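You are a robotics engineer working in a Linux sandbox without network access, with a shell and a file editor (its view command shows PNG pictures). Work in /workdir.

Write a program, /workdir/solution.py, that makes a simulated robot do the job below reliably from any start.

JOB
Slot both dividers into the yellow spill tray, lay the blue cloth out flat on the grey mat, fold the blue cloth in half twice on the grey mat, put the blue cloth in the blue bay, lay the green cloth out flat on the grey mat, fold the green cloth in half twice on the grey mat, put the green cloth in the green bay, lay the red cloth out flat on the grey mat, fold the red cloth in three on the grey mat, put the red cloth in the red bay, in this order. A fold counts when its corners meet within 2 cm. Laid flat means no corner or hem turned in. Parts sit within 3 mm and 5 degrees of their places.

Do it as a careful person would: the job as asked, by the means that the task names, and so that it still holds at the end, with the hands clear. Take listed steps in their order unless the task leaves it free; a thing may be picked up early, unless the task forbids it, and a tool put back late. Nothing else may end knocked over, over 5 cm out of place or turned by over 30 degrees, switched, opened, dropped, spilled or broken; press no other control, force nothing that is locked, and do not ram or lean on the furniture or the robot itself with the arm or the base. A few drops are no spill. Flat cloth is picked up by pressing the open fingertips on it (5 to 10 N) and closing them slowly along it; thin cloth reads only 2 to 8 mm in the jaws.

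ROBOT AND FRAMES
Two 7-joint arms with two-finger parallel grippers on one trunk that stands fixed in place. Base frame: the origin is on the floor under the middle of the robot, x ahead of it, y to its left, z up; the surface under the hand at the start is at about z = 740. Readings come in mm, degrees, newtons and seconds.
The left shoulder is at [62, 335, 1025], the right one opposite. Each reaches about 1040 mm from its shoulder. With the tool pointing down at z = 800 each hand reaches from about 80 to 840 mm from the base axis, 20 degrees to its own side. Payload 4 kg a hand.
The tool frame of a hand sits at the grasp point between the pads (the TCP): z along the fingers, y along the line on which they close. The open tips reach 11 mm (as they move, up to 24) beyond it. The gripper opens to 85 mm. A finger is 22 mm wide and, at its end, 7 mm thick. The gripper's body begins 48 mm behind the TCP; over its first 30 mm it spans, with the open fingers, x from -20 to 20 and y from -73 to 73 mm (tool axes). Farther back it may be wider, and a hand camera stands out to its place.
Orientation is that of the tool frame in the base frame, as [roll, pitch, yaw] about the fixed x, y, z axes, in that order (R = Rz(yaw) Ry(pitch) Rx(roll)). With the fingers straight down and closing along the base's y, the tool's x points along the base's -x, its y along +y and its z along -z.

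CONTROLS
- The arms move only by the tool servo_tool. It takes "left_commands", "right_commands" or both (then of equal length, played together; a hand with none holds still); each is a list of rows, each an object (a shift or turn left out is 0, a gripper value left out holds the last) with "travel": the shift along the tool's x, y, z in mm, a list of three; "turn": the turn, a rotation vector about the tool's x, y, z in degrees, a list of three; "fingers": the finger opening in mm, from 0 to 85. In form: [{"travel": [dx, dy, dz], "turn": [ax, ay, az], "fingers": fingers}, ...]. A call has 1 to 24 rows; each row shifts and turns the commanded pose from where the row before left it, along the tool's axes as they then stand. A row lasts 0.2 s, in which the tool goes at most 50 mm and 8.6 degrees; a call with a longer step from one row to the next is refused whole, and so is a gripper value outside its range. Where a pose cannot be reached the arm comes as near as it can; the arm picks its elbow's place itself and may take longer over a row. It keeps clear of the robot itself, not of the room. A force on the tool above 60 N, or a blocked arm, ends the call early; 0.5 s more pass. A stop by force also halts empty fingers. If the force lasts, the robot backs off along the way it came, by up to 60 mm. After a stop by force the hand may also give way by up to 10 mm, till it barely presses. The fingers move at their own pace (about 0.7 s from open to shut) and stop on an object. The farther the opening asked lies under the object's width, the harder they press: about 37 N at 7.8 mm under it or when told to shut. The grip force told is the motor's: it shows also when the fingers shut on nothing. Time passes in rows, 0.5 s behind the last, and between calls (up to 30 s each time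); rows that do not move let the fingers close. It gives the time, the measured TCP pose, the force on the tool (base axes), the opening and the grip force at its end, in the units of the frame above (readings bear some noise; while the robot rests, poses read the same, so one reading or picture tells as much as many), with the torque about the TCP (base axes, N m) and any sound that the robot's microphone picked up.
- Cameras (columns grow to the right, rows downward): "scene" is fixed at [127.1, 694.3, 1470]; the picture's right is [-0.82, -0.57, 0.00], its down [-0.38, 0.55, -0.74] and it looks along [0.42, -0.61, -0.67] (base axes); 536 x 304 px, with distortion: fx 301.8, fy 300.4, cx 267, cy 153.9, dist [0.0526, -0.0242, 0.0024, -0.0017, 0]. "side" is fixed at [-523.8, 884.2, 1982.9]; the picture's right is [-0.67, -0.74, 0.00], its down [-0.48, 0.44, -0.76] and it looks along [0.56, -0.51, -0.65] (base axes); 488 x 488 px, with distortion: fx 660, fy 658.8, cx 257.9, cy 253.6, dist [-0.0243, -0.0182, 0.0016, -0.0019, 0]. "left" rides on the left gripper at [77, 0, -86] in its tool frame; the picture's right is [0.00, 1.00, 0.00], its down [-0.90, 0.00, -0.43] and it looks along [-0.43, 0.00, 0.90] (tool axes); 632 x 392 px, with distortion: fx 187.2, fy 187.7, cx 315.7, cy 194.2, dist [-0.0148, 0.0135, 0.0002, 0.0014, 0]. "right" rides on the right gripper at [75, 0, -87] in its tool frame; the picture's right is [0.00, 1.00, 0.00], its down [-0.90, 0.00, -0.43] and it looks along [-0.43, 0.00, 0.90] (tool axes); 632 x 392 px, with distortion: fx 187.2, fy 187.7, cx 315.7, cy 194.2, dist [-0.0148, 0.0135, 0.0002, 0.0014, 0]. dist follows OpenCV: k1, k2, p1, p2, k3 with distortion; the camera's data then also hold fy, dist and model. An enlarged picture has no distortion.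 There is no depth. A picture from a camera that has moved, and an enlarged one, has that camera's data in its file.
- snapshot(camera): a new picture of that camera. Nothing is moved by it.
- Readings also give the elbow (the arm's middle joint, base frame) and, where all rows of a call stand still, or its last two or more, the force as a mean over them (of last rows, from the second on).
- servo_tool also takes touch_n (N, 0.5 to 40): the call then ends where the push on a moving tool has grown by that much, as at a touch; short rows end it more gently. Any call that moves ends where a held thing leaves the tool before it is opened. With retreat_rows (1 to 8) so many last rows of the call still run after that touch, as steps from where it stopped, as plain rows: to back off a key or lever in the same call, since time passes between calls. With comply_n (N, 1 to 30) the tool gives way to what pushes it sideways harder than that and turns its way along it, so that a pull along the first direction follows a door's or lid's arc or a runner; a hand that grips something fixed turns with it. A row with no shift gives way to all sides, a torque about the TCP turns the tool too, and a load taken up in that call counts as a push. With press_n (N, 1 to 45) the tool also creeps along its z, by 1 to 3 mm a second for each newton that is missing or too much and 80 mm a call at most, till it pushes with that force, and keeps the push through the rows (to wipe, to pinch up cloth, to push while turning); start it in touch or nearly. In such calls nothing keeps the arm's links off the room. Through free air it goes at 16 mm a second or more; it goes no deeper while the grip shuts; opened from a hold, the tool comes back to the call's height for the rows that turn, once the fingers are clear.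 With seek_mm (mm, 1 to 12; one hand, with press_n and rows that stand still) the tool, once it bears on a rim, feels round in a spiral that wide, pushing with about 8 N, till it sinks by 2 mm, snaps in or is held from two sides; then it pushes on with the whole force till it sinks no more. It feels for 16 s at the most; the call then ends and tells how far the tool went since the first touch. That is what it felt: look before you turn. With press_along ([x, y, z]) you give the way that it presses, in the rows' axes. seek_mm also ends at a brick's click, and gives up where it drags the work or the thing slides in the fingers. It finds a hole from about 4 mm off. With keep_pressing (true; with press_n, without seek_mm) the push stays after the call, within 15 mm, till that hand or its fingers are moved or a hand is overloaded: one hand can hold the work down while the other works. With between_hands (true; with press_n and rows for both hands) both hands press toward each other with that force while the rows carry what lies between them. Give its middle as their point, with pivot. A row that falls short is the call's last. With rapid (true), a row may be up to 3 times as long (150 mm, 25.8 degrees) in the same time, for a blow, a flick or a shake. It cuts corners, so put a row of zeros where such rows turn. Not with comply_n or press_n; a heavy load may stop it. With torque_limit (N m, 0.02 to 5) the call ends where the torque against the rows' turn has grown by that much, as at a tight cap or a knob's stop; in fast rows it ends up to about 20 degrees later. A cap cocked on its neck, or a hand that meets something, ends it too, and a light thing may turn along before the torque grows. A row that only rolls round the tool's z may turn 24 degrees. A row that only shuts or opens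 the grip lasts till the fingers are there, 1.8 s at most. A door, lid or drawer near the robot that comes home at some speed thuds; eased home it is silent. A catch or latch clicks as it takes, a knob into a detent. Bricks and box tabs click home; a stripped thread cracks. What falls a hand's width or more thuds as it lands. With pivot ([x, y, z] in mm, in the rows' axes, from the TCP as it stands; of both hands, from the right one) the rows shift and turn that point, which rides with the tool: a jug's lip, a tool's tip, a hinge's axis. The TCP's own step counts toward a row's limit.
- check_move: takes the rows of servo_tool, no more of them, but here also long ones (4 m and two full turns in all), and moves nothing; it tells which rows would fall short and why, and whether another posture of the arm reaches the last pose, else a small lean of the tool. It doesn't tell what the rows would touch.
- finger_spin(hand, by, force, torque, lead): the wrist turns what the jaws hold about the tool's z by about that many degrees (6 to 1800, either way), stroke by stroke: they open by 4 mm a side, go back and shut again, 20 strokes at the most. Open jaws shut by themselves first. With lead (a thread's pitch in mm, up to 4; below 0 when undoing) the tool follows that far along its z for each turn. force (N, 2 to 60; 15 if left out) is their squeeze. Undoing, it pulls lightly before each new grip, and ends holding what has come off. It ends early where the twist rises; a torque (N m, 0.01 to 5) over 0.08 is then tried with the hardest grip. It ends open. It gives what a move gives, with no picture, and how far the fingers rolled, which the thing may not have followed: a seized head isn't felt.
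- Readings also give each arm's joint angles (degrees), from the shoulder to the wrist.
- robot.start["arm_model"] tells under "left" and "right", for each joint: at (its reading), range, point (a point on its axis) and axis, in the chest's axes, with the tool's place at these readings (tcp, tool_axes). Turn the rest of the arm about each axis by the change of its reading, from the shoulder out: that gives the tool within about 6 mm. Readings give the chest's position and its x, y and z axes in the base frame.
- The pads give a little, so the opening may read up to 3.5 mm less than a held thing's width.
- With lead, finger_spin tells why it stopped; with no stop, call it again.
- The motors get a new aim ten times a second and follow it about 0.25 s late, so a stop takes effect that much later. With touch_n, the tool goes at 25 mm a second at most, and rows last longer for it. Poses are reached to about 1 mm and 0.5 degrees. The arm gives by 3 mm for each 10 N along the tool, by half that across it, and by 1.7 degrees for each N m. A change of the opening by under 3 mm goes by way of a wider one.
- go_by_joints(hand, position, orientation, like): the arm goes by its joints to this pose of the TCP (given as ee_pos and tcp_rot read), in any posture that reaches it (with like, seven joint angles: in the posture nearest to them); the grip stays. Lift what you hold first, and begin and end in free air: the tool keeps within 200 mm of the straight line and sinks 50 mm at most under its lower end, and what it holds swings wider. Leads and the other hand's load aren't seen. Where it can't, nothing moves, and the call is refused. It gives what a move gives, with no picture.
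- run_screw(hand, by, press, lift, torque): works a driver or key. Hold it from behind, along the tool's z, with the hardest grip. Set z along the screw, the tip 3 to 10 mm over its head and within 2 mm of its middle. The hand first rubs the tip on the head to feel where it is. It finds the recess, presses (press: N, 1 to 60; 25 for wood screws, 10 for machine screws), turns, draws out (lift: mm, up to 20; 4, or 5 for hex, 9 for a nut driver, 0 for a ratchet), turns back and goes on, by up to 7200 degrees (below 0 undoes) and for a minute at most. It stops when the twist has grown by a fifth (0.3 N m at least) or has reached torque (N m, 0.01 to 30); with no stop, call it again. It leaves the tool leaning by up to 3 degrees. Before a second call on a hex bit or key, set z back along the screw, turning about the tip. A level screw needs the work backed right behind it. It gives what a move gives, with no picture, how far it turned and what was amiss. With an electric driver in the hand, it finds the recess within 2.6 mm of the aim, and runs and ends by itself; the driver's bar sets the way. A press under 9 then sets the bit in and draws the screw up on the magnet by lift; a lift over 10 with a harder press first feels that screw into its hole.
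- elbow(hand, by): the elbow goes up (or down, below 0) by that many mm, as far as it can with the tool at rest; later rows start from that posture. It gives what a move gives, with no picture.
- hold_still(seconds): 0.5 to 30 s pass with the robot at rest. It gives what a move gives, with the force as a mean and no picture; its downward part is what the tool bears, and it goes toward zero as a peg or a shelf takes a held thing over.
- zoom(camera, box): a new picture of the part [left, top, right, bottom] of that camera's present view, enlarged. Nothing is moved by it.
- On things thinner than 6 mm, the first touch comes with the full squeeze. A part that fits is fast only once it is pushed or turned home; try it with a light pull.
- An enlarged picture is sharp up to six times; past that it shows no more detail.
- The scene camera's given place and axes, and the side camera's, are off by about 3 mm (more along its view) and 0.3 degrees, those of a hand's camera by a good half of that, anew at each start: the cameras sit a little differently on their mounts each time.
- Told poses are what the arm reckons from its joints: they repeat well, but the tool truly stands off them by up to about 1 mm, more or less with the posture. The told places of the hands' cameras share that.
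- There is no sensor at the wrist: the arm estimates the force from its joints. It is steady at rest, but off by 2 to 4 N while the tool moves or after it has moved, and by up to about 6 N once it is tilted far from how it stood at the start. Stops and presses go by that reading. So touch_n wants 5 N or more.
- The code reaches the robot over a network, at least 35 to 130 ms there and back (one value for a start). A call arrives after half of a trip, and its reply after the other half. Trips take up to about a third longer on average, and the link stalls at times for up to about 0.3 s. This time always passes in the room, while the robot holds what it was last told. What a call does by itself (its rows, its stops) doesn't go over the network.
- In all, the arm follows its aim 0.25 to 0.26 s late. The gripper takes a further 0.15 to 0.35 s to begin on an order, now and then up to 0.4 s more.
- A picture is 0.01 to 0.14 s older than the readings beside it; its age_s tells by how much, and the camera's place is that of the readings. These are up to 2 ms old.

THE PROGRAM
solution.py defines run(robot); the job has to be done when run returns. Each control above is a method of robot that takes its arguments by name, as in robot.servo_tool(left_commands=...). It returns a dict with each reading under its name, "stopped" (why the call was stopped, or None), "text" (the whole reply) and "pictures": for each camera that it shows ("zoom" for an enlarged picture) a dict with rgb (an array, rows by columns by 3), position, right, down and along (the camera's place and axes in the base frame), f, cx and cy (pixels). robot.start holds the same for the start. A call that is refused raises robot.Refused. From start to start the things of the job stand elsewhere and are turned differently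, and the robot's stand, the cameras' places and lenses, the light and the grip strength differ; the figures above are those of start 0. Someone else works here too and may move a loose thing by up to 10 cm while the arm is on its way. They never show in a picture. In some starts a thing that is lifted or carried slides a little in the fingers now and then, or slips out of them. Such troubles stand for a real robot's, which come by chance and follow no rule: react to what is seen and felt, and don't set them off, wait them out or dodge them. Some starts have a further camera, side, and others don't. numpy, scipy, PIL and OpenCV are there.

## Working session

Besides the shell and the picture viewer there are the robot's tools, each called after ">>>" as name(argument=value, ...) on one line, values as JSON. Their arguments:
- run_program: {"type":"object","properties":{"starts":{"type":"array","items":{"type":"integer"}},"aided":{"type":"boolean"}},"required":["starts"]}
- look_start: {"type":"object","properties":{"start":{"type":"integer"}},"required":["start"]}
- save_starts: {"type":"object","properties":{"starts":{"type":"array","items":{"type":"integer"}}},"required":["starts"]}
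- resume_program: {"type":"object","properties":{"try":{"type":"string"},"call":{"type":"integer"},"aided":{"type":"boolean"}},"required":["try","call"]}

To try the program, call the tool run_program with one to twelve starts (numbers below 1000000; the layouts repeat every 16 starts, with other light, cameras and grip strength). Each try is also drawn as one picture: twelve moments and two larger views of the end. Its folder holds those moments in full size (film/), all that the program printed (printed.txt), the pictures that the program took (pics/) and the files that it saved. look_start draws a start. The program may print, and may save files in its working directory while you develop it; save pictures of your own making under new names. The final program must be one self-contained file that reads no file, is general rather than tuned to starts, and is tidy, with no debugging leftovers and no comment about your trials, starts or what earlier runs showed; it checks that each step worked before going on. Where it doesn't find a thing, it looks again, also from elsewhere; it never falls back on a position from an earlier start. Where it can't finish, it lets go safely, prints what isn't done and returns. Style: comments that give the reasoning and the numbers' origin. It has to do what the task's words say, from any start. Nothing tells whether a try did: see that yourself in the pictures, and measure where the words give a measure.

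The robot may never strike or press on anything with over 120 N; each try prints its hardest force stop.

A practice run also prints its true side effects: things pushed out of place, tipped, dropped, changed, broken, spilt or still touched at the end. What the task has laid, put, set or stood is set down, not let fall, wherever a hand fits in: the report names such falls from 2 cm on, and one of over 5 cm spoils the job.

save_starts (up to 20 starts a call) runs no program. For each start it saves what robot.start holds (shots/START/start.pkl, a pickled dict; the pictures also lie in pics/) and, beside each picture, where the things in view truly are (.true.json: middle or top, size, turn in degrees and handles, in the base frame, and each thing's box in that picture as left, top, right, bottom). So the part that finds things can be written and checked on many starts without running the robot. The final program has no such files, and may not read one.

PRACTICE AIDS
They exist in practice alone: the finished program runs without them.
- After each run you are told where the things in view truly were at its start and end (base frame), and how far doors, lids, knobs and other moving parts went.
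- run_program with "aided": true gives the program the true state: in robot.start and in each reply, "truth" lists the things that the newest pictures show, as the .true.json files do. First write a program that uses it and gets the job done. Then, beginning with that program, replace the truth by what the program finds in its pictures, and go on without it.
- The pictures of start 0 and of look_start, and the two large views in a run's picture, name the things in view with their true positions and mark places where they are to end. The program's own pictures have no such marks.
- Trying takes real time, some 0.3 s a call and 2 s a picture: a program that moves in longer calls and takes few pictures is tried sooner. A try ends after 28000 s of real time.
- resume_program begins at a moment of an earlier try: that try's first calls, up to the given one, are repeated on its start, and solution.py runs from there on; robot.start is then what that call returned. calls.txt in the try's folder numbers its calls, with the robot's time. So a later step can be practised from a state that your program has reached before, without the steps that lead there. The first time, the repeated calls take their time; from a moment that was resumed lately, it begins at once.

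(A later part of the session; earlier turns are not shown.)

```bash
cd /workdir; cat dev/c_room.py
```

```text
# ---------------------------------------------------------------- the workplace

class Room:
    """Where the mat, the tray and its bays are, and how the hands go about above them."""

    def __init__(self, rig):
        self.rig = rig
        self.mat = self.tray = None
        self.labels, self.unreached = {}, []

    # -- going about

    def park(self, hand):
        """Beside the mat, out of the other hand's way and view."""
        middle = 0 if self.mat is None else self.mat[1]
        return vec(420, middle + (340 if hand == 'left' else -380), TABLE + 220), hand_down(0)

    def posture(self, hand, pose, least_bend):
        """The joint angles at a pose in easy reach, or None; also if the hand's knuckles or camera would touch the tray."""
        joints = self.rig.chain[hand].posture(*pose)
        # With its wrist nearly straight an arm swings its elbow out, and on the right there is a wall.
        if joints is None or (hand == 'right' and joints[5] < least_bend):
            return None
        parts = pose[0] + np.array([[0, 58, -58], [0, -58, -58], [100, 0, -95]]) @ pose[1].T
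        return None if (self.over_tray(parts[:, :2], 14) & (parts[:, 2] < RIM + 20)).any() else joints

    def travel(self, poses, fingers=None):
        """Go to the poses through free air; a hand with none is parked."""
        rig = self.rig
        poses = {h: poses.get(h) or self.park(h) for h in HANDS}
        ways = {h: [pose] for h, pose in poses.items()}
        # From a straight or overturned wrist, the elbow would swing far out on the way.
        for h in HANDS:
            if rig.reply[h + '_joint angles'][5] < 8:
                rig.move({h: (vec(rig.pos(h)[:2], max(rig.pos(h)[2], TABLE + 180)), None)})
                rig.reset_posture(h, *self.park(h))
        # Hands that are close together part before they turn, and turn before they come together.
        for end in ({h: (rig.pos(h), rig.rot(h)) for h in HANDS}, poses):
            between = (end['left'][0] - end['right'][0])[:2]
            if norm(between) < 200:
                for h, side in zip(HANDS, (1, -1)):
                    pos, rot = end[h]
                    places = [pos + vec(side * (a * unit(between) + b * Y), 20) for a, b in ((50, 50), (25, 70), (0, 70), (0, 0))]
                    ways[h].insert(-1, (next((p for p in places if rig.reaches(h, p, rot)), pos), rot))
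        # Where they would meet on the way, one waits for the other, or both go by their parking places.
        orders = [ways] + [dict(ways, **{h: [(None, None)] * len(ways[h]) + ways[h]}) for h in HANDS[::-1]]
        orders.append({h: [*ways[h][:-1][:1], self.park(h), *ways[h][-2:]] for h in HANDS})
        return rig.move(min(enumerate(orders), key=lambda order: rig.crowding(order[1]) + 60 * order[0])[1], fingers=fingers)

    def arrive(self, poses, fingers=None):
        """Travel, and put the elbows up. An arm that has got stuck goes by its joints to its parking place and sets out anew."""
        rig = self.rig
        goals = {h: poses.get(h) or self.park(h) for h in HANDS}
        for last in (False, False, True):
            self.travel(poses, fingers)
            for h in HANDS:
                rig.raise_elbow(h)
            stuck = [h for h in HANDS if norm(rig.pos(h) - goals[h][0]) > 8]
            if not stuck or last:
                return not stuck
            for h in stuck:
                rig.move({h: (vec(rig.pos(h)[:2], max(rig.pos(h)[2], TABLE + 150)), None)})
                rig.reset_posture(h, *self.park(h))

    def present(self, hand, pose):
        """Bring the hand's camera to a view."""
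        self.arrive({hand: pose})
        for h in HANDS:
            if self.rig.elbow_roll(h) > 20:
                self.rig.reset_posture(h, *(pose if h == hand else self.park(h)))

    def approach(self, poses, fingers):
        """Come down on the poses from above. Tells whether the hands got there."""
        rig = self.rig
        if self.arrive({h: self.above(pose) for h, pose in poses.items()}, fingers):
            rig.move(poses)
        short = [(h, *pose) for h, pose in poses.items() if norm(rig.pos(h) - pose[0]) > 30 or norm((rig.pos(h) - pose[0])[:2]) > 8]
        self.unreached += short
        return not short

    @staticmethod
    def above(pose):
        """From where a pose is come down on: the fingertips are higher than a heap or the dividers."""
        return vec(pose[0][:2], max(pose[0][2], TABLE + 96)), pose[1]

    def has_failed(self, hand, pose):
        return any(h == hand and norm((pos - pose[0])[:2]) < 25 and np.trace(rot.T @ pose[1]) > 2.99 for h, pos, rot in self.unreached)

    def let_go(self):
        """Set down whatever is held right where it is, and clear the hands."""
        rig = self.rig
        for h in HANDS:
            if 0.5 < rig.gap(h) < 12:
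                rig.move({h: (vec(rig.pos(h)[:2], TABLE + TIP), None)}, step=10, touch_n=8)
                rig.set_fingers([h], 30)
            rig.move({h: (vec(rig.pos(h)[:2], max(rig.pos(h)[2], TABLE + 150)), None)})
        self.travel({})

    # -- looking about

    def search(self, spot, near):
        """What spot(picture) finds in the wide views over the table, beginning at `near`; one by one."""
        views = [vec(x, y) for x in (420, 600, 790) for y in (-250, 230)]
        for point in [vec(near)] + sorted(views, key=lambda p: norm(p - near)):
            hand = 'left' if point[1] > -60 else 'right'
            try:
                self.present(hand, self.rig.view_pose(hand, vec(point, TABLE), 450, 0))
            except Trouble:
                continue
            found = spot(self.rig.wide_view(hand))
            if found is not None:
                yield found

    def view_mat(self, place, side):
        self.present('left', self.rig.view_pose('left', vec(place[:2], MAT_TOP), 400, side))
        return spot_mat(self.rig.close_up('left', ring(place, 215, MAT_TOP)))

    def find_mat(self):
        """Two opposite views give the mat's true place, and so the error of the camera that is to measure the cloths."""
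        rig = self.rig
        for place in self.search(spot_mat, vec(self.tray[0], self.tray[1] + TRAY[1])):
            first, second = (self.view_mat(place, rig.outward('left', place) + side) for side in (-90, 90))
            if first is not None and second is not None and norm(first - second) < 20:
                self.mat = (first + second)[:2] / 2
                rig.trim['left'] = rig.rot('left').T @ (vec(self.mat, MAT_TOP) - second)
                return
        raise Trouble('the mat is not to be seen')

    def view_tray(self, place, side):
        """A picture of the whole tray from above, and the tray's place by it (None if it isn't there)."""
        rig = self.rig
        self.present('right', rig.view_pose('right', vec(place[:2], RIM), 360, side))
        pic = rig.close_up('right', block(place, vec(TRAY + 24, 0), RIM))
        guess = spot_tray(pic)
        place, share = fit_tray(pic, place if guess is None else guess)
        return pic, place[:3] if share > 0.7 else None

    def find_tray(self):
        """The camera sits a mm or two off its told place, which cancels between two opposite views.
        Returns the last picture and the tray's place as that shows it."""
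        known = [] if self.tray is None else [self.tray]
        for place in itertools.chain(known, self.search(spot_tray, known[0][:2] if known else vec(450, -250))):
            first = self.view_tray(place, -90)[1]
            if first is not None:
                pic, second = self.view_tray(first, 90)
                if second is not None and norm(first - second) < 12:
                    self.tray = (first + second) / 2
                    return pic, second
        raise Trouble('the tray is not to be seen')

    def check_tray(self):
        """One view, good to 3 mm, tells whether the tray has been moved."""
        place = self.view_tray(self.tray, -90)[1]
        if place is None or norm((place - self.tray)[:2]) > 7 or abs(place[2] - self.tray[2]) > 2:
            self.find_tray()

    def read_labels(self, pic, seen):
        """Each bay has a label of its colour in its middle."""
        plan = Plan(pic, seen[:2] - TRAY / 2, seen[:2] + TRAY / 2, FLOOR, 1.)
        for colour in CLOTHS:
            points = largest_patch(plan, ndimage.binary_fill_holes(plan.map(colour_strength(pic['rgb'], colour)) > 0.42), 1000)
            if points is None:
                raise Trouble('the %s bay is not to be seen' % colour)
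            self.labels[colour] = (points.mean(0) - seen[:2]) @ turn_about(UP, seen[2])[:2, :2]

    def in_tray(self, offset, tray=None):
        tray = self.tray if tray is None else tray
        return tray[:2] + turn_about(UP, tray[2])[:2, :2] @ offset

    def over_tray(self, xy, margin=4):
        return (np.abs((xy - self.tray[:2]) @ turn_about(UP, self.tray[2])[:2, :2]) < TRAY / 2 + margin).all(-1)

    def survey(self):
        for h in HANDS:
            self.rig.reset_posture(h, *self.park(h))
        self.read_labels(*self.find_tray())
        self.find_mat()
```

```bash
cd /workdir; sed -n 1,420p dev/d_cloth.py
```

```text
# ---------------------------------------------------------------- handling cloth

PRESS = 7.  # Newtons on the fingertips while they shut; the middle of the 5 to 10 that cloth asks for.
OVER = -2.
LAYER = 1.7  # The thickness of the cloth.
PLEAT = 16.  # So much cloth goes into each side of a pleat in the jaws.

# Where a pose is out of reach: (a lean away from the shoulder, less of the slant asked for), in degrees; the least first.
EASINGS = sorted(itertools.product((0, 8, -8, 16, -16, 24, -24), (0, 10, 20, 35)), key=lambda e: abs(e[0]) + e[1])


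def tip_pose(point, z, rot):
    """The pose with the shut fingertips over the point and their lowest edge at height z."""
    return vec(point, z + 11 * abs(rot[2, 0]) + 7 * abs(rot[2, 1])) - TIP * rot[:, 2], rot


class Grip:
    """A pinch: the open jaws come down with their middle at `first` and shut at `point`, along
    `inward`. With a tilt, the finger on the side away from `inward` is the lower one."""

    def __init__(self, first, point, inward, width, tilt=0., lean_cost=0.5, z=MAT_TOP):
        self.first, self.point, self.inward, self.width, self.tilt, self.z = first, point, inward, width, tilt, z
        self.lean_cost, self.slant_cost, self.least_bend, self.scrapes = lean_cost, 0., 27, False
        # The openings that tell of a good hold. Empty jaws read 0.1 mm or less, a pleat of one layer 1.5 to 3.
        self.gaps = 0.5, 20

    def pose(self, rot, opening):
        """The hand's pose at this opening, if `rot` is its orientation at the full width. The tilt grows as
        the jaws close, so that the outer finger stays on the table and no hem slips through under it."""
        more = min(self.tilt * (self.width + 7) / (opening + 7), max(10, self.tilt)) - self.tilt
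        rot = tipped(more * self.scrapes, heading(self.inward)) @ rot
        return vec(self.point + (self.first - self.point) * opening / self.width, 0) - TIP * rot[:, 2], rot


def pleat(point, across, width=42., **options):
    """A pinch with both fingers on the cloth."""
    return Grip(point, point, across, width, **options)


def hem_grip(edge, inward, pinned=False, bite=30., lean_cost=0.5, tilt=2.):
    """A pinch square to an edge, with the outer finger on the table beside it. The plain one draws
    the top layer toward the edge. In the pinned one the inner finger stays put while the outer
    one shoves all layers into the jaws, and the rest of the cloth lies still."""
    first = edge + (bite - 8) / 2 * inward
    return Grip(first, edge + bite * inward if pinned else first, inward, bite + 8, tilt, lean_cost)


class Cloth:
    def __init__(self, rig, room, colour):
        self.rig, self.room, self.colour, self.size = rig, room, colour, vec(CLOTHS[colour])
        self.square = self.size[0] == self.size[1]
        self.place = None  # Where it is thought to lie.
        self.ahead, self.crosswise = np.zeros(2), False  # The way it was last trailed, and whether by opposite corners.
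        self.balks = 0  # How often in a row it could not be taken up for the first fold.
        self.missed = []  # Where pinches have failed since it last moved.

    @property
    def mat(self):
        return self.room.mat

    # -- looking

    def view(self, place, radius, height):
        """The outline, if the cloth lies about there and is wholly in view."""
        rig = self.rig
        for _ in range(3):
            centre = vec(place, MAT_TOP + height)
            self.room.present('left', rig.view_pose('left', centre, 400, 0))
            shape = find_cloth(rig.close_up('left', ring(centre, radius, MAT_TOP)), self.colour, centre, self.mat, self.room.over_tray)
            if shape is None:
                break
            self.place = place = (shape.outline.min(0) + shape.outline.max(0)) / 2
            if shape.whole:
                return shape
            radius = max(radius + 40, 195)
        return None

    def look(self, radius=195., height=1.):
        """The outline of the cloth on the table. From the tray it is fetched there first."""
        room = self.room
        for _ in range(6):
            if self.place is None or not room.over_tray(self.place):
                spots = room.search(lambda pic: spot_cloth(pic, self.colour, room.over_tray), self.mat + vec(150, 230))
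                for place in itertools.chain([] if self.place is None else [self.place], spots):
                    shape = self.view(place, radius, height)
                    if shape is not None:
                        return shape
            shape = self.seen_in_tray(room.tray[:2], 200)
            self.place = shape and room.tray[:2]
            if shape:
                self.fetch(shape)
        raise Trouble('the %s cloth is not to be seen' % self.colour)

    # -- planning and doing one move of the cloth

    def ways(self, hand, grip, track):
        """All ways in which the hand can take the grip and follow the track of (place, height over
        the mat, swing about the vertical[, slant of the fingers, its heading]): a list of (cost, poses, bodies)."""
        rig, chain, found = self.rig, self.rig.chain[hand], []
        fingers = grip.first + (grip.width / 2 + 7) * np.outer((1, -1), grip.inward)
        if grip.z == MAT_TOP and self.room.over_tray(fingers, 14).any():
            return found
        # At the pinch the hand leans only about the closing line, so that both fingers touch.
        for side, lean in itertools.product((90, -90), (0, 8, -8, 16, -16, 24, -24, 32, -32)):
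            spin = heading(grip.inward) + side
            rot = tipped(grip.tilt, heading(grip.inward)) @ hand_down(spin, lean, spin)
            poses, cost, swung = [tip_pose(grip.point, grip.z, rot)], grip.lean_cost * abs(lean), 0
            cost += 60 * self.room.has_failed(hand, poses[0])
            postures = [self.room.posture(hand, poses[0], grip.least_bend) if rig.reaches(hand, *self.room.above(poses[0])) else None]
            for xy, height, swing, *slant in track:
                if postures[-1] is None:
                    break
                degrees, toward = slant or (0, 0)
                turned = turn_about(UP, swing) @ rot
                for extra, short in EASINGS:
                    if short <= degrees:
                        pose = tip_pose(xy, MAT_TOP + height, tipped(extra, rig.outward(hand, xy)) @ tipped(degrees - short, toward) @ turned)
                        posture = self.room.posture(hand, pose, grip.least_bend)
                        if posture is not None:
                            break
                # The wrist must not have to go round the other way, which would wring the cloth.
                wrung = abs(rig.tilt_and_spin(hand, *pose)[3] - rig.tilt_and_spin(hand, *poses[-1])[3] - swing + swung) > 120
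                poses.append(pose)
                postures.append(None if wrung else posture)
                cost, swung = cost + 0.15 * abs(extra) + grip.slant_cost * short, swing
            if postures[-1] is not None:
                # The right arm is to keep its wrist well bent where its elbow is near the wall.
                cost += 4 * (hand == 'right') * max(max(33 - q[5], 0) * (q[0] < 15) for q in postures)
                # Near the end of the wrist's roll, an arm drops its elbow to gain room.
                cost += 0.8 * max(max(abs(q[6]) for q in postures) - 145, 0)
                found.append((cost, poses, [chain.body(pose) for pose in poses]))
        return sorted(found, key=lambda way: way[0])

    def plan(self, choices):
        """The best of the choices, each (cost, {hand: (grip, track)}, anything), as
        ({hand: (grip, poses)}, anything); or None."""
        best, least = None, np.inf
        for cost, jobs, note in sorted(choices, key=lambda c: c[0]):
            if cost >= least:
                break
            options = list(itertools.takewhile(bool, (self.ways(h, *job) for h, job in jobs.items())))
            for ways in itertools.product(*options) if len(options) == len(jobs) else ():
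                total = cost + sum(w[0] for w in ways)
                if total >= least:
                    continue
                room = min(map(clearance, ways[0][2], ways[1][2])) if len(ways) == 2 else 50
                total += max(30 - room, 0)
                if room > 15 and total < least:
                    best, least = ({h: (jobs[h][0], w[1]) for h, w in zip(jobs, ways)}, note), total
        return best

    def work_jaws(self, jobs, start, end):
        """With the fingertips pressed on the cloth, go from one share of the grips' widths to another."""
        rig = self.rig
        # The push must have built up before the fingers begin to move.
        rig.play({h: [{'fingers': start * grip.width}] * 8 for h, (grip, _) in jobs.items()}, press_n=PRESS)
        for _ in range(4):
            count = max(int(max(abs(end * grip.width - rig.gap(h)) for h, (grip, _) in jobs.items()) // 4), 1)
            rows = {}
            for h, (grip, poses) in jobs.items():
                openings = np.linspace(min(rig.gap(h), grip.width), end * grip.width, count + 1)
                steps = rows_through([grip.pose(poses[0][1], w) for w in openings])
                rows[h] = [dict(row, fingers=float(w)) for row, w in zip(steps, openings[1:])] * any(
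                    norm(g.first - g.point) for g, _ in jobs.values()) + [{'fingers': end * grip.width}]
            # A call may end early where cloth slips about between the fingers.
            if not rig.play(rows, press_n=PRESS):
                return

    def pinch(self, jobs):
        """Tells whether all hands have a hold."""
        rig = self.rig
        firsts = {h: (poses[0][0] + vec(grip.first - grip.point, 1), poses[0][1]) for h, (grip, poses) in jobs.items()}
        failed = list(jobs)
        if self.room.approach(firsts, {h: grip.width for h, (grip, _) in jobs.items()}):
            self.work_jaws(jobs, 1., 0.)
            failed = [h for h, (grip, _) in jobs.items() if not grip.gaps[0] < rig.gap(h) < grip.gaps[1]]
            if not failed:
                self.missed = []
                return True
            # Opened on the cloth, the fingers draw the pleat out again.
            self.work_jaws(jobs, 0., 0.85)
        self.missed += [jobs[h][0].point for h in failed]
        rig.move({h: (rig.pos(h) + 70 * UP, None) for h in jobs})
        return False

    def carry(self, jobs, step, first=1, last=None):
        """Follow the tracks to their ends even if a hand loses its hold, so that nothing is let fall."""
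        self.rig.follow({h: poses[first:last] for h, (_, poses) in jobs.items()}, step)

    @staticmethod
    def landing(hem, ahead, swing):
        """The stages of a track that put a held hem down at `hem`; see set_down."""
        low, end = LAYER + 3, hem - 2 * PLEAT * ahead
        return [(end, low, swing), (end + 20 * ahead, low, swing)] + [
            (hem - back * ahead, low + z, swing, slant, heading(-ahead)) for back, z, slant in ((37, 37, 25), (74, 62, 50), (31, 28, 15), (12, 0, 15))]

    def set_down(self, jobs):
        """The pinch has doubled the hem over, and the cloth keeps that crease. So the jaws open, stand the
        flap up, take it anew, bend it the other way and put it down."""
        rig = self.rig
        rig.set_fingers(jobs, 26)
        self.carry(jobs, 7, -5, -4)
        rig.set_fingers(jobs, 0)
        # Bent by one hand alone, the hem would draw the cloth askew.
        self.carry(jobs, 25, -4 if all(rig.gap(h) > 0.5 for h in jobs) else -1)
        self.withdraw(jobs)

    def withdraw(self, jobs, opening=14):
        """Open a little and draw the fingers back along themselves, then up."""
        rig = self.rig
        rig.set_fingers(jobs, opening)
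        rig.move({h: (rig.pos(h) - 28 * rig.rot(h)[:, 2], None) for h in jobs}, step=25)
        rig.move({h: (rig.pos(h) + 60 * UP, None) for h in jobs}, step=25, fingers=40)

    # -- laying out

    def drag_out(self, grip):
        """Lift the cloth by a corner till it hangs free, and trail it across the mat."""
        x, choices, in_tray = np.clip(self.mat[0], 400, 450), [], self.room.over_tray(grip.point)
        # Over the tray the left arm would meet the parked right one.
        for turned, (hand, side) in itertools.product((0, 30, -30, 60, -60), (('right', -1), ('left', 1))[:1 if in_tray else 2]):
            grip_ = pleat(grip.point, along(heading(grip.inward) + turned), z=grip.z)
            swing = wrap(90 - heading(grip_.inward), 180)
            path = ((330, norm(self.size)), (30, 90), (-100, 8)) if side > 0 else ((-150, norm(self.size) + 10), (90, 100), (220, 8))
            track = [(grip.point, 350 if in_tray else 150, 0)] + [(vec(x, self.mat[1] + y), z, swing) for y, z in path]
            choices.append((abs(turned) / 2 + 40 * (side < 0), {hand: (grip_, track)}, -side * Y))
        plan = self.plan(choices)
        if plan and self.pinch(plan[0]):
            self.carry(plan[0], 45)
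            self.withdraw(plan[0], 36)
            self.place, self.ahead, self.crosswise = self.mat + 60 * Y, plan[1], False
        return plan is not None

    def stretch(self, jobs, most):
        """Move the hands apart till the cloth is taut between them. Returns their spacing."""
        rig = self.rig
        a, b = ((rig.pos(h) + TIP * rig.rot(h)[:, 2])[:2] for h in jobs)
        out = dict(zip(jobs, (unit(a - b), unit(b - a))))
        # The force reads up to 4 N off while the arm moves.
        rig.move({h: (rig.pos(h) + vec(out[h], 0) * (most - norm(a - b)) / 2, None) for h in jobs}, step=4, touch_n=6)
        a, b = ((rig.pos(h) + TIP * rig.rot(h)[:, 2])[:2] for h in jobs)
        return norm(a - b) - 8

    def lay(self, grips, spacing, hem):
        """Lift the cloth by two grips, the first at a corner and the second some `spacing` mm away along the
        cloth, and trail it onto the mat. `hem` is the length of the hem if they are at its ends and it lies straight.
        The cloth is turned over by this, so that the pinched hem ends on top."""
        choices, chord = [], grips[1].point - grips[0].point
        inward = normal(unit(chord)) * (1 if normal(chord) @ (grips[0].inward + grips[1].inward) > 0 else -1)
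        crosswise = spacing > self.size.max()
        for (ahead, cost), order, turns in itertools.product(((X, 0), (-X, 8), (-Y, -4)), (HANDS, HANDS[::-1]), (0, 1)):
            swing = wrap(heading(ahead) - heading(inward))
            swing -= turns * 360 * np.sign(swing)
            # The mat is longer along y, and so the cloth is to lie.
            wide, deep = self.size[::-1] if ahead[0] else self.size
            if abs(swing) > 190 or (hem and hem != wide) or (crosswise and ahead[1]):
                continue
            onward = turn_about(UP, swing)[:2, :2] @ unit(chord)
            middle = self.mat + 40 * crosswise * Y - max(wide - 28 - spacing, 0) * (not hem) / 2 * onward
            deep = norm(self.size) / 2 + 25 if crosswise else deep
            hang = (deep if hem or crosswise else np.hypot(self.size.max(), self.size.max() - spacing)) - 25
            start = middle - (deep / 2 + (55 if ahead[0] > 0 else 25 if ahead[0] else 110)) * ahead
            jobs, centre = {}, grips[0].point + chord / 2
            for h, grip, side in zip(order, grips, (-0.5, 0.5)):
                turn = swing + wrap(heading(inward) - heading(grip.inward)) * (not crosswise)
                line, end = side * spacing * onward, middle + deep / 2 * ahead
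                # Half way to the mat, the hem has made half of its swing.
                jobs[h] = grip, [(grip.point, 140, 0), ((centre + start) / 2 + turn_about(UP, swing / 2)[:2, :2] @ (side * chord), hang + 30, turn / 2),
                                 (start + side * norm(chord) * onward, hang + 30, turn), (start + line + 20 * ahead, hang - 5, turn),
                                 (end + line - 100 * ahead, 50, turn), (end + line - 60 * ahead, 20, turn)
                                 ] + self.landing(end + line, ahead, turn)[:1 if crosswise else None]
                grip.slant_cost = 0.15
            choices.append((0.1 * abs(swing) + cost, jobs, (ahead, onward)))
        plan = self.plan(choices)
        if plan and self.pinch(plan[0]):
            jobs, (self.ahead, onward), self.crosswise = *plan, crosswise
            self.carry(jobs, 42, 1, 4)
            if not hem:
                more = self.stretch(jobs, min(spacing + 110, norm(self.size))) - spacing
                # The hand on the tray's side keeps clear of it.
                shift = max(more - 30, 0) / 2 * Y * abs(onward[1])
                jobs = {h: (grip, [(pos + vec(side * more * onward + shift, 0), rot) for pos, rot in poses])
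                        for side, (h, (grip, poses)) in zip((-0.5, 0.5), jobs.items())}
            self.carry(jobs, 42, 4, 8)
            self.withdraw(jobs, 36) if crosswise else self.set_down(jobs)
            self.place = self.mat
        return plan is not None

    def hem_length(self, length):
        return self.size[np.abs(self.size - length).argmin()]

    def offers(self, shape, top_only):
        """The ways to take hold that the outline offers, best first: (merit, grips, spacing, hem). With
        top_only both fingers stand on the cloth, so that a hem is parted from what lies under it."""
        found, count = [], len(shape.outline)

        def grip_at(index):
            edge, inward = shape.outline[index % count], shape.inward[index % count]
            return pleat(edge + 21 * inward, inward, 34) if top_only else hem_grip(edge, inward)

        if shape.area > 0.85 * self.size.prod():
            for k in range(4):
                a, b = shape.quad[k], shape.quad[(k + 1) % 4]
                e, hem = unit(b - a), self.hem_length(shape.sides[k] + 6)
                beside = np.abs((shape.outline - a) @ normal(e)) < 5
                flaws = shape.missing[k] + shape.missing[(k + 1) % 4] + abs(shape.sides[k] - hem) + 100 * np.mean(shape.shadow[beside])
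                points = [shape.outline[np.linalg.norm(shape.outline - p, axis=1).argmin()] for p in (a + 15 * e, b - 15 * e)]
                found.append((400 - 4 * flaws, [hem_grip(p, normal(e)) for p in points], norm(points[0] - points[1]), hem))
        # A long straight side is likely a hem if it casts little shadow, ends at a right angle, and hung lowest and so lies hindmost.
        for start, length, angles in shape.straights():
            side = shape.span(start, 0, length)
            ends = [15 + 35 / np.tan(np.radians(np.clip(angle, 35, 90))) for angle in angles]
            grips = [grip_at(start + int(ends[0])), grip_at(start + length - int(ends[1]))][::1 if abs(angles[0] - 90) < abs(angles[1] - 90) else -1]
            trust = (0.85 + 0.25 * shape.inward[side].mean(0) @ self.ahead) / (1 + (np.mean(shape.shadow[side]) / 0.16) ** 2)
            trust /= 1 + (np.abs(vec(angles) - 90).min() / 25) ** 2
            spacing = norm(grips[1].point - grips[0].point)
            if 115 < spacing and length < self.size.max() + 12:
                found.append((trust * (spacing - 40), grips, spacing, None))
        # Any two corners of the cloth's own will do, whatever lies between them.
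        rear = (shape.outline @ self.ahead).min() + 25 * norm(self.ahead)
        own = [1 / (1 + (c['doubt'] * (0.6 if c['tip'] @ self.ahead < rear else 0.85)) ** 3) for c in shape.corners]
        for (corner, trust), (other, other_trust) in itertools.permutations(zip(shape.corners, own), 2):
            grips, length = [grip_at(corner['index'] + 14), grip_at(other['index'] - 14)], (other['index'] - corner['index']) % count
            apart, hem = norm(grips[1].point - grips[0].point), self.hem_length(length + 6)
            if length < count / 2 and 110 < apart < self.size.max() - 20:
                straight = abs(length - hem) < 20 and apart > hem - 42
                found.append((trust * other_trust * (300 if straight else 200), grips,
                              apart if straight else max(apart, self.size.min() - 28), hem if straight else None))
        # The two ends of a long narrow shape are opposite corners; hung by them, the cloth opens to a triangle.
        points = shape.outline[::4]
        a, b = (points[i] for i in divmod(int(np.linalg.norm(points[:, None] - points, axis=2).argmax()), len(points)))
        if norm(b - a) > 0.6 * norm(self.size):
            ends = [(p, unit(points[np.linalg.norm(points - p, axis=1) < 45].mean(0) - p)) for p in (a, b)]
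            found.append((70 if shape.area < 0.48 * self.size.prod() and not self.crosswise else 30, [pleat(p + 18 * inward, inward) for p, inward in ends], norm(self.size) - 40, None))
        for corner, trust in zip(shape.corners, own):
            inward = unit(corner['sides'][1] + corner['sides'][-1])
            found.append((45 * trust, [pleat(corner['tip'] + 18 * inward, inward)], None, None))
        return sorted(found, key=lambda f: -f[0] * 0.3 ** sum(norm(g.point - p) < 15 for g in f[1] for p in self.missed))

    def on_mat(self, shape, margin=4):
        return (np.abs(shape.outline - self.mat) < MAT / 2 + margin).all()

    def is_spread(self, shape):
        """A hem that is turned in takes 16 mm or more off a side."""
        due = min((self.size[[0, 1, 0, 1]], self.size[[1, 0, 1, 0]]), key=lambda sides: norm(sides - shape.sides))
        return np.abs(shape.sides - due).max() < 15 and shape.area > 0.9 * self.size.prod() and self.on_mat(shape)

    def is_flat(self, shape):
        """A corner that is turned in leaves a gap of 11 mm or more."""
        return self.is_spread(shape) and shape.missing.max() < 9 and shape.area > 0.925 * self.size.prod()

    def smooth_corner(self, shape, corner):
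        """A corner that is turned in on top is opened by one finger, while the other holds the cloth down behind it."""
        turned_in = shape.nearest(corner) - corner
        inward, width = unit(turned_in), max(2 * norm(turned_in) + 8, 32)
        point = corner + (width + 7) * inward
        grip = Grip(point - width / 2 * inward, point, inward, width, -0.7)
        plan = self.plan([(5 * (h == 'right'), {h: (grip, [])}, h) for h in HANDS])
        if plan and self.room.approach({plan[1]: (plan[0][plan[1]][1][0][0] + 2 * UP, plan[0][plan[1]][1][0][1])}, 0):
            self.work_jaws(plan[0], 0., 1.)
            self.rig.move({plan[1]: (self.rig.pos(plan[1]) + 60 * UP, None)}, step=30)

    def put_aside(self):
        """Draw the cloth off the mat, and away from the tray and the robot. Tells whether it was moved."""
        shape = self.view(self.mat, 240, 1)
        if shape is None:
            return False
        away = unit(np.maximum(unit(shape.centre - self.mat), 0.25))
        point = shape.outline[(shape.outline @ away).argmax()]
        point = point + 30 * unit(shape.centre - point)
        plan = self.plan([(turn / 9 - far / 10, {'left': (pleat(point, along(heading(away) + turn)), [
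            (point, 120, 0), (self.mat + far * away, 120, 0), (self.mat + far * away, 20, 0)])}, None)
            for turn in (0, 45, 90, 135) for far in (350, 400, 450)])
        if plan is None or not self.pinch(plan[0]):
            return False
        self.carry(plan[0], 40)
        self.withdraw(plan[0], 36)
        return True

    def intruder(self, shape):
        """The colour of another cloth that has got onto the mat, or None."""
        plan = Plan(shape.plan.pic, self.mat - MAT / 2 + 12, self.mat + MAT / 2 - 12, MAT_TOP, 2.)
        for colour in CLOTHS.keys() - {self.colour}:
            if largest_patch(plan, plan.map(colour_strength(plan.pic['rgb'], colour)) > 0.5, 600) is not None:
                return colour
        return None

    def lay_flat(self, anew):
        """Look and lay, over and over, till it lies flat on the mat. With `anew`, it is laid once at the least."""
        area, stalls, smoothed = 0, 0, False
        for count in range(30):
            shape = self.look()
            other = self.intruder(shape)
            if other and Cloth(self.rig, self.room, other).put_aside():
                continue
            ears = shape.quad[(shape.missing > 7) & (shape.missing < 36)]
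            if len(ears) and self.is_spread(shape) and not smoothed:
                for corner in ears:
                    self.smooth_corner(shape, corner)
                smoothed = True
                continue
            smoothed = False
            if self.is_flat(shape) and (count or not anew):
                return shape
            # What lies on the tray is not in the outline.
            if self.room.over_tray(shape.outline, 8).any():
                far = np.linalg.norm(shape.outline - self.room.tray[:2], axis=1).argmax()
                if self.drag_out(pleat(shape.outline[far] + 25 * shape.inward[far], shape.inward[far])):
                    continue
            # A cloth that comes no further open has been held by two layers.
            stalls = stalls + 1 if 0.4 < shape.area / self.size.prod() < 0.8 and shape.area < 1.08 * area else 0
            area = shape.area
            for _, grips, spacing, hem in self.offers(shape, stalls % 2 == 1):
                if self.lay(grips, spacing, hem) if spacing else self.drag_out(*grips):
                    break
        raise Trouble('the %s cloth does not lie flat' % self.colour)

    # -- folding
```

```bash
cd /workdir; sed -n 420,650p dev/d_cloth.py
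```

```text
    # -- folding

    def fits(self, shape, side, least, most):
        """Whether the outline is a rectangle on the mat within these sizes, along the edge that faces `side` and square to it."""
        extent = shape.extent(side)
        return (extent > least).all() and (extent < most).all() and shape.area > 0.86 * extent.prod() and self.on_mat(shape, 10)

    def drape(self, choices):
        """Fold without touching a corner: lift the cloth by two pleats on the line of the fold, so that both parts hang
        down, and trail them onto the mat; the hinder part ends on top. Each choice is (cost, the two grips, the
        swing about the vertical, where their middle ends, the way of trailing, the lengths that hang, longest first)."""
        plans = []
        for (cost, grips, swing, end, ahead, hangs), order in itertools.product(choices, (HANDS, HANDS[::-1])):
            # Each hem brushes along for a good way before more cloth comes down, or a curled one would be tucked under.
            slant = 30 if ahead[1] else 8
            stages = [(0, 6, slant), (0.2 * hangs[-1] + 5, 0.25 * hangs[-1] + 4, slant)]
            for hang in hangs[::-1]:
                run = stages[-1][0] + 0.8 * hang - stages[-1][1]
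                stages += [(run + 10, 0.8 * hang, 0), (run + 10 + (75 if hang == hangs[0] else 50), 0.95 * hang, 0)]
            stages.append((stages[-1][0] + 10, hangs[0] + 30, 0))
            middle, jobs = (grips[0].point + grips[1].point) / 2, {}
            for h, grip in zip(order, grips):
                line = end + turn_about(UP, swing)[:2, :2] @ (grip.point - middle)
                jobs[h] = grip, [(grip.point, hangs[0] + 30, 0)] + [(line - s * ahead, z, swing, slant, heading(-ahead)) for s, z, slant in stages[::-1]]
                grip.slant_cost = 0.1
            plans.append((cost + 0.1 * abs(swing), jobs, (ahead, end - (hangs[0] / 2 - 10) * ahead)))
        plan = self.plan(plans)
        if plan is None or not self.pinch(plan[0]):
            self.balks += 1
            return False
        jobs, (self.ahead, self.place), self.balks = *plan, 0
        self.carry(jobs, 25)
        self.withdraw(jobs)
        return True

    def first_fold(self, shape, side, part, crease, ahead):
        """The choice for drape that folds so many mm at the edge facing `side` onto the rest, with the crease ending at `crease`."""
        a, b, c, d = shape.edge(side)
        e, depth = unit(b + c - a - d), norm(c + d - a - b) / 2
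        length = self.hem_length(depth)
        # What the outline lacks of the cloth's length is in the hem that was last held, which curls up.
        inset = length / 2 - part - (length - depth) / 2 * normal(e) @ self.ahead
        middle, reach = (a + b + c + d) / 4 - inset * normal(e), norm(b + c - a - d) / 4 - 20
        grips = [pleat(middle + sign * reach * e, normal(e), 34) for sign in (-1, 1)]
        hangs = sorted({part - PLEAT, length - part - PLEAT}, reverse=True)
        return grips, wrap(heading(ahead) - heading(normal(e))), crease - PLEAT * ahead, ahead, hangs

    def turn_over(self, shape, side, layers):
        """Take the hem that faces `side` over to the opposite edge, as one turns a page. Of a
        halved cloth (which makes 4 layers) it is the two far corners that have to meet."""
        a, b, c, d = shape.tips(side)
        e, halved = unit(b - a), layers == 4
        start, goal = max((a, d), (b, c), key=lambda pair: pair[0] @ X) if halved else ((a + b) / 2, (c + d) / 2)
        ahead, reach = unit(goal - start), norm(goal - start)
        swing, jobs, low = 2 * wrap(heading(ahead) - heading(normal(e))), [], LAYER * layers + 3
        behind = min(70, 0.28 * reach)
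        for corner, way in sorted(((a, e), (b, -e)), key=lambda end: end[0] @ X):
            # The nearer end of a halved cloth is its crease; at the farther one the two layers lie loose.
            loose = not halved or len(jobs) == 1
            hem = shape.nearest(corner + (18 if halved and loose else 16) * way)
            target = hem + (reach - 2 * (hem - start) @ ahead + (OVER if halved else -6)) * ahead
            # Of two layers, a leaning finger lets the lower hem slip through; at the crease that does no harm.
            scrapes = halved and loose
            grip = hem_grip(hem, normal(e), True, 32 if halved else 30, 3 if scrapes else 0.5, 3 if loose else 4.5)
            grip.gaps, grip.slant_cost, grip.least_bend, grip.scrapes, track = (0.5, 12), 0.4 if loose else 0.1, 0 if halved else 24, scrapes, []
            for angle, slant in ((20, 0), (65, 0), (110, 0.4), (150, 1), (175, 1)):
                x, z = (reach / 2 - 2 * PLEAT) * along(180 - angle)
                share = 0.5 + x / reach
                track.append((hem + share * (target - hem), max(0.95 * z, low), swing * share, slant * 45, heading(-ahead)))
            target = target - (halved and loose) * 4 * way
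            ironing = [(track[-1][0] + 20 * ahead, 52, swing, 15, heading(-ahead))] + [
                (target - s * ahead, z, swing) for s, z in ((behind, 45), (behind, low), (16, low))]
            jobs.append((grip, track + (track[-1:] * 4 + ironing if jobs else ironing + ironing[-1:] * 4)))
        plan = self.plan([(0, dict(zip(order, jobs)), order) for order in (HANDS, HANDS[::-1])])
        if plan is None or not self.pinch(plan[0]):
            return False
        jobs, order = plan
        self.carry(jobs, 25, 1, 6)
        # The page slides on the cloth below at the least touch, so one hand holds it while the other irons.
        for h, first in zip(order, (6, 10)):
            self.iron(h, jobs[h][1][first:first + 4])
        self.rig.move({h: (self.rig.pos(h) + 60 * UP, None) for h in jobs}, step=25)
        self.place = (c + d) / 2 - reach / 4 * ahead
        return True

    def iron(self, hand, poses):
        """The pinch has doubled the hem over. A finger sweeps it open from behind, and both press it flat and stay on it."""
        rig = self.rig
        rig.set_fingers([hand], 16)
        rig.move({hand: (rig.pos(hand) - 28 * rig.rot(hand)[:, 2], None)}, step=25)
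        rig.move({hand: poses[:3]}, step=30, fingers=25)
        rig.move({hand: poses[3]}, step=8)
        rig.set_fingers([hand], *[25] * 6, press_n=5, keep_pressing=True)

    def open_out(self, shape, side):
        """Undo a fold: lift the top layer by its hem, which lies along the edge that faces `side`, and lay the cloth anew."""
        a, b = shape.edge(side)[:2]
        e = unit(b - a)
        grips = [pleat(p + 30 * normal(e), normal(e), 36) for p in (a + 20 * e, b - 20 * e)]
        if abs(norm(b - a) - self.size[0]) < 20:
            self.lay(grips, norm(b - a) - 40, self.size[0])

    def is_halved(self, shape):
        return self.fits(shape, X, (252, 122), (268, 136))

    def is_folded(self, shape):
        """A hem that misses its place by 20 mm, either way, makes the packet some 10 mm larger than it should be."""
        if not self.square:
            return self.fits(shape, Y, (250, 92), (269, 113))
        return self.fits(shape, X, (118, 118), (137, 136)) and shape.extent(X).sum() < 269 and shape.roughness(Y) < 0.1

    def fold_in_four(self, shape):
        half = self.size[0] / 2
        # For the second fold the hands stand close together. They do so best with the open edge's middle at y = 50, and at
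        # x = 470 or, on a mat that lies far enough to the left, up to 530; within that, the packet is to be in line with its bay.
        in_line = self.room.in_tray(self.room.labels[self.colour])[0] + half / 2
        best = vec(np.clip(in_line, 470, 530 if self.mat[1] > 0 else 470), 50)
        crease = np.clip(best, self.mat - (5, 24), self.mat + (130, 24)) - half * X
        if not self.drape([(0, *self.first_fold(shape, side, half, crease, -X)) for side in (X, Y, -Y)]):
            return None
        for _ in range(4):
            shape = self.look(170, 2.5)
            if not self.is_halved(shape):
                break
            if self.turn_over(shape, -Y, 4):
                shape = self.look(170, 6)
                if self.is_folded(shape):
                    return shape
                top = shape.tips(X)[1]
                self.drag_out(pleat(top + 35 * unit(shape.centre - top), unit(shape.centre - top)))
                return None
        self.open_out(shape, X)
        return None

    def fold_in_three(self, shape):
        """Like a letter: one third is laid in, and the other over it."""
        # The right hand cannot lean as the last move needs beyond y = 200, so the fold goes to the left only on a mat that lies far to the right.
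        ways = ((20 * (self.mat[1] > 35), self.mat + 150 * Y, Y), (10, self.mat - 85 * Y, -Y))
        ends = [side for side in (X, -X, Y, -Y) if shape.extent(side)[0] < shape.extent(side)[1]]
        if not self.drape([(cost, *self.first_fold(shape, side, 98, *way)) for side in ends for cost, *way in ways]):
            return None
        for _ in range(4):
            shape = self.look(180, 1.5)
            if not self.fits(shape, Y, (250, 191), (267, 214)):
                break
            if self.turn_over(shape, -self.ahead, 3):
                shape = self.look(170, 4)
                if self.is_folded(shape):
                    return shape
                self.open_out(shape, self.ahead)
                break
        return None

    # -- stowing

    def slide_in(self, shape):
        """The choices for drawing the folded cloth by the crease on its right side over the tray's wall into its bay."""
        room, (edge, e), depth = self.room, shape.middle_of_edge(-Y), shape.extent(-Y)[1]
        (x, y), wall, jobs = room.labels[self.colour], TRAY[1] / 2, []
        end, swing = y - depth / 2 + 2 * PLEAT, wrap(room.tray[2] - heading(e))
        # The rim is 33 mm above the mat, the dividers 43; the long one lies 16 mm beyond the tray's middle.
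        way = [(wall + 45, 40), (wall + 10, 52), (wall - 40, 52)] if y > 0 else [(wall + 45, 45), (wall + 10, 60), (-50, 60)]
        # The long packet would crumple if one hand drew it.
        for aside in (0,) if self.square else (-65, 65):
            grip = hem_grip(edge + aside * e, normal(e), True, 38, 1, 3 if self.square else 4)
            # A pleat of the top layer alone is thinner, and would pull the packet open.
            grip.gaps, grip.scrapes = (3.5, 20), not self.square
            jobs.append((grip, [(grip.point, 12, 0)] + [(room.in_tray(vec(x + aside, y)), z, swing, 20 * (aside < 0 and y < 0), -90)
                                                        for y, z in way + [(end - 6, 42), (end - 6, 20), (end, 12)]]))
        return [(0, dict(zip(HANDS[-len(jobs):], jobs)), None)]

    def deliver(self, choices):
        plan = self.plan(choices)
        if plan is None or not self.pinch(plan[0]):
            return False
        self.carry(plan[0], 25)
        self.rig.set_fingers(plan[0], 30)
        self.rig.move({h: (self.rig.pos(h) + 90 * UP, None) for h in plan[0]}, step=30)
        return True

    def seen_in_tray(self, place, radius):
        rig, centre = self.rig, vec(place, FLOOR + 6)
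        self.room.present('right', rig.view_pose('right', centre, 360, 0))
        return find_cloth(rig.close_up('right', ring(centre, radius, FLOOR)), self.colour, centre, self.mat)

    def is_stowed(self, shape):
        """Whether it lies within its bay, and no layer has slid out."""
        bay = self.room.in_tray(self.room.labels[self.colour])
        half, least, most, fill = ((82, 83), (116, 116), (137, 137), 0.86) if self.square else ((169, 66), (244, 88), (272, 114), 0.78)
        inside = np.abs((shape.outline - bay) @ turn_about(UP, self.room.tray[2])[:2, :2]) < vec(half) + 3
        extent = shape.extent(Y)
        return inside.all() and (extent > least).all() and (extent < most).all() and shape.area > fill * extent.prod()

    def fetch(self, shape):
        """Take the cloth out of the tray, by a place near its outline where the fingers are clear of walls and dividers."""
        points = (shape.outline + 30 * shape.inward)[::10]
        x, y = ((points - self.room.tray[:2]) @ turn_about(UP, self.room.tray[2])[:2, :2]).T
        free = np.min([TRAY[0] / 2 - abs(x), TRAY[1] / 2 - abs(y), abs(y + 16), np.where(y > -16, abs(x), 99)], axis=0)
        merit = np.minimum(free, 45) + 0.1 * np.linalg.norm(points - shape.centre, axis=1)
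        merit -= [30 * sum(norm(point - p) < 15 for p in self.missed) for point in points]
        for point in points[np.argsort(-merit)[:5]]:
            if self.drag_out(pleat(point, unit(shape.centre - point), z=FLOOR + 8)):
                return

    def stow(self, shape):
        """Tells whether the folded cloth has got into its bay and is still well folded."""
        room = self.room
        for _ in range(4):
            room.check_tray()
            if self.deliver(self.slide_in(shape)):
                self.place = room.in_tray(room.labels[self.colour])
                shape = self.seen_in_tray(self.place, 130 if self.square else 170)
                return shape is not None and self.is_stowed(shape)
            shape = self.look(170, 5)
            if not self.is_folded(shape):
                break
        return False

    def put_away(self):
        """Whatever step fails, the cloth is laid out flat again."""
        for _ in range(12):
            shape = self.lay_flat(self.balks > 1)
            shape = self.fold_in_four(shape) if self.square else self.fold_in_three(shape)
            if shape and self.stow(shape):
                return
        raise Trouble('the %s cloth is not folded and put away' % self.colour)
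```

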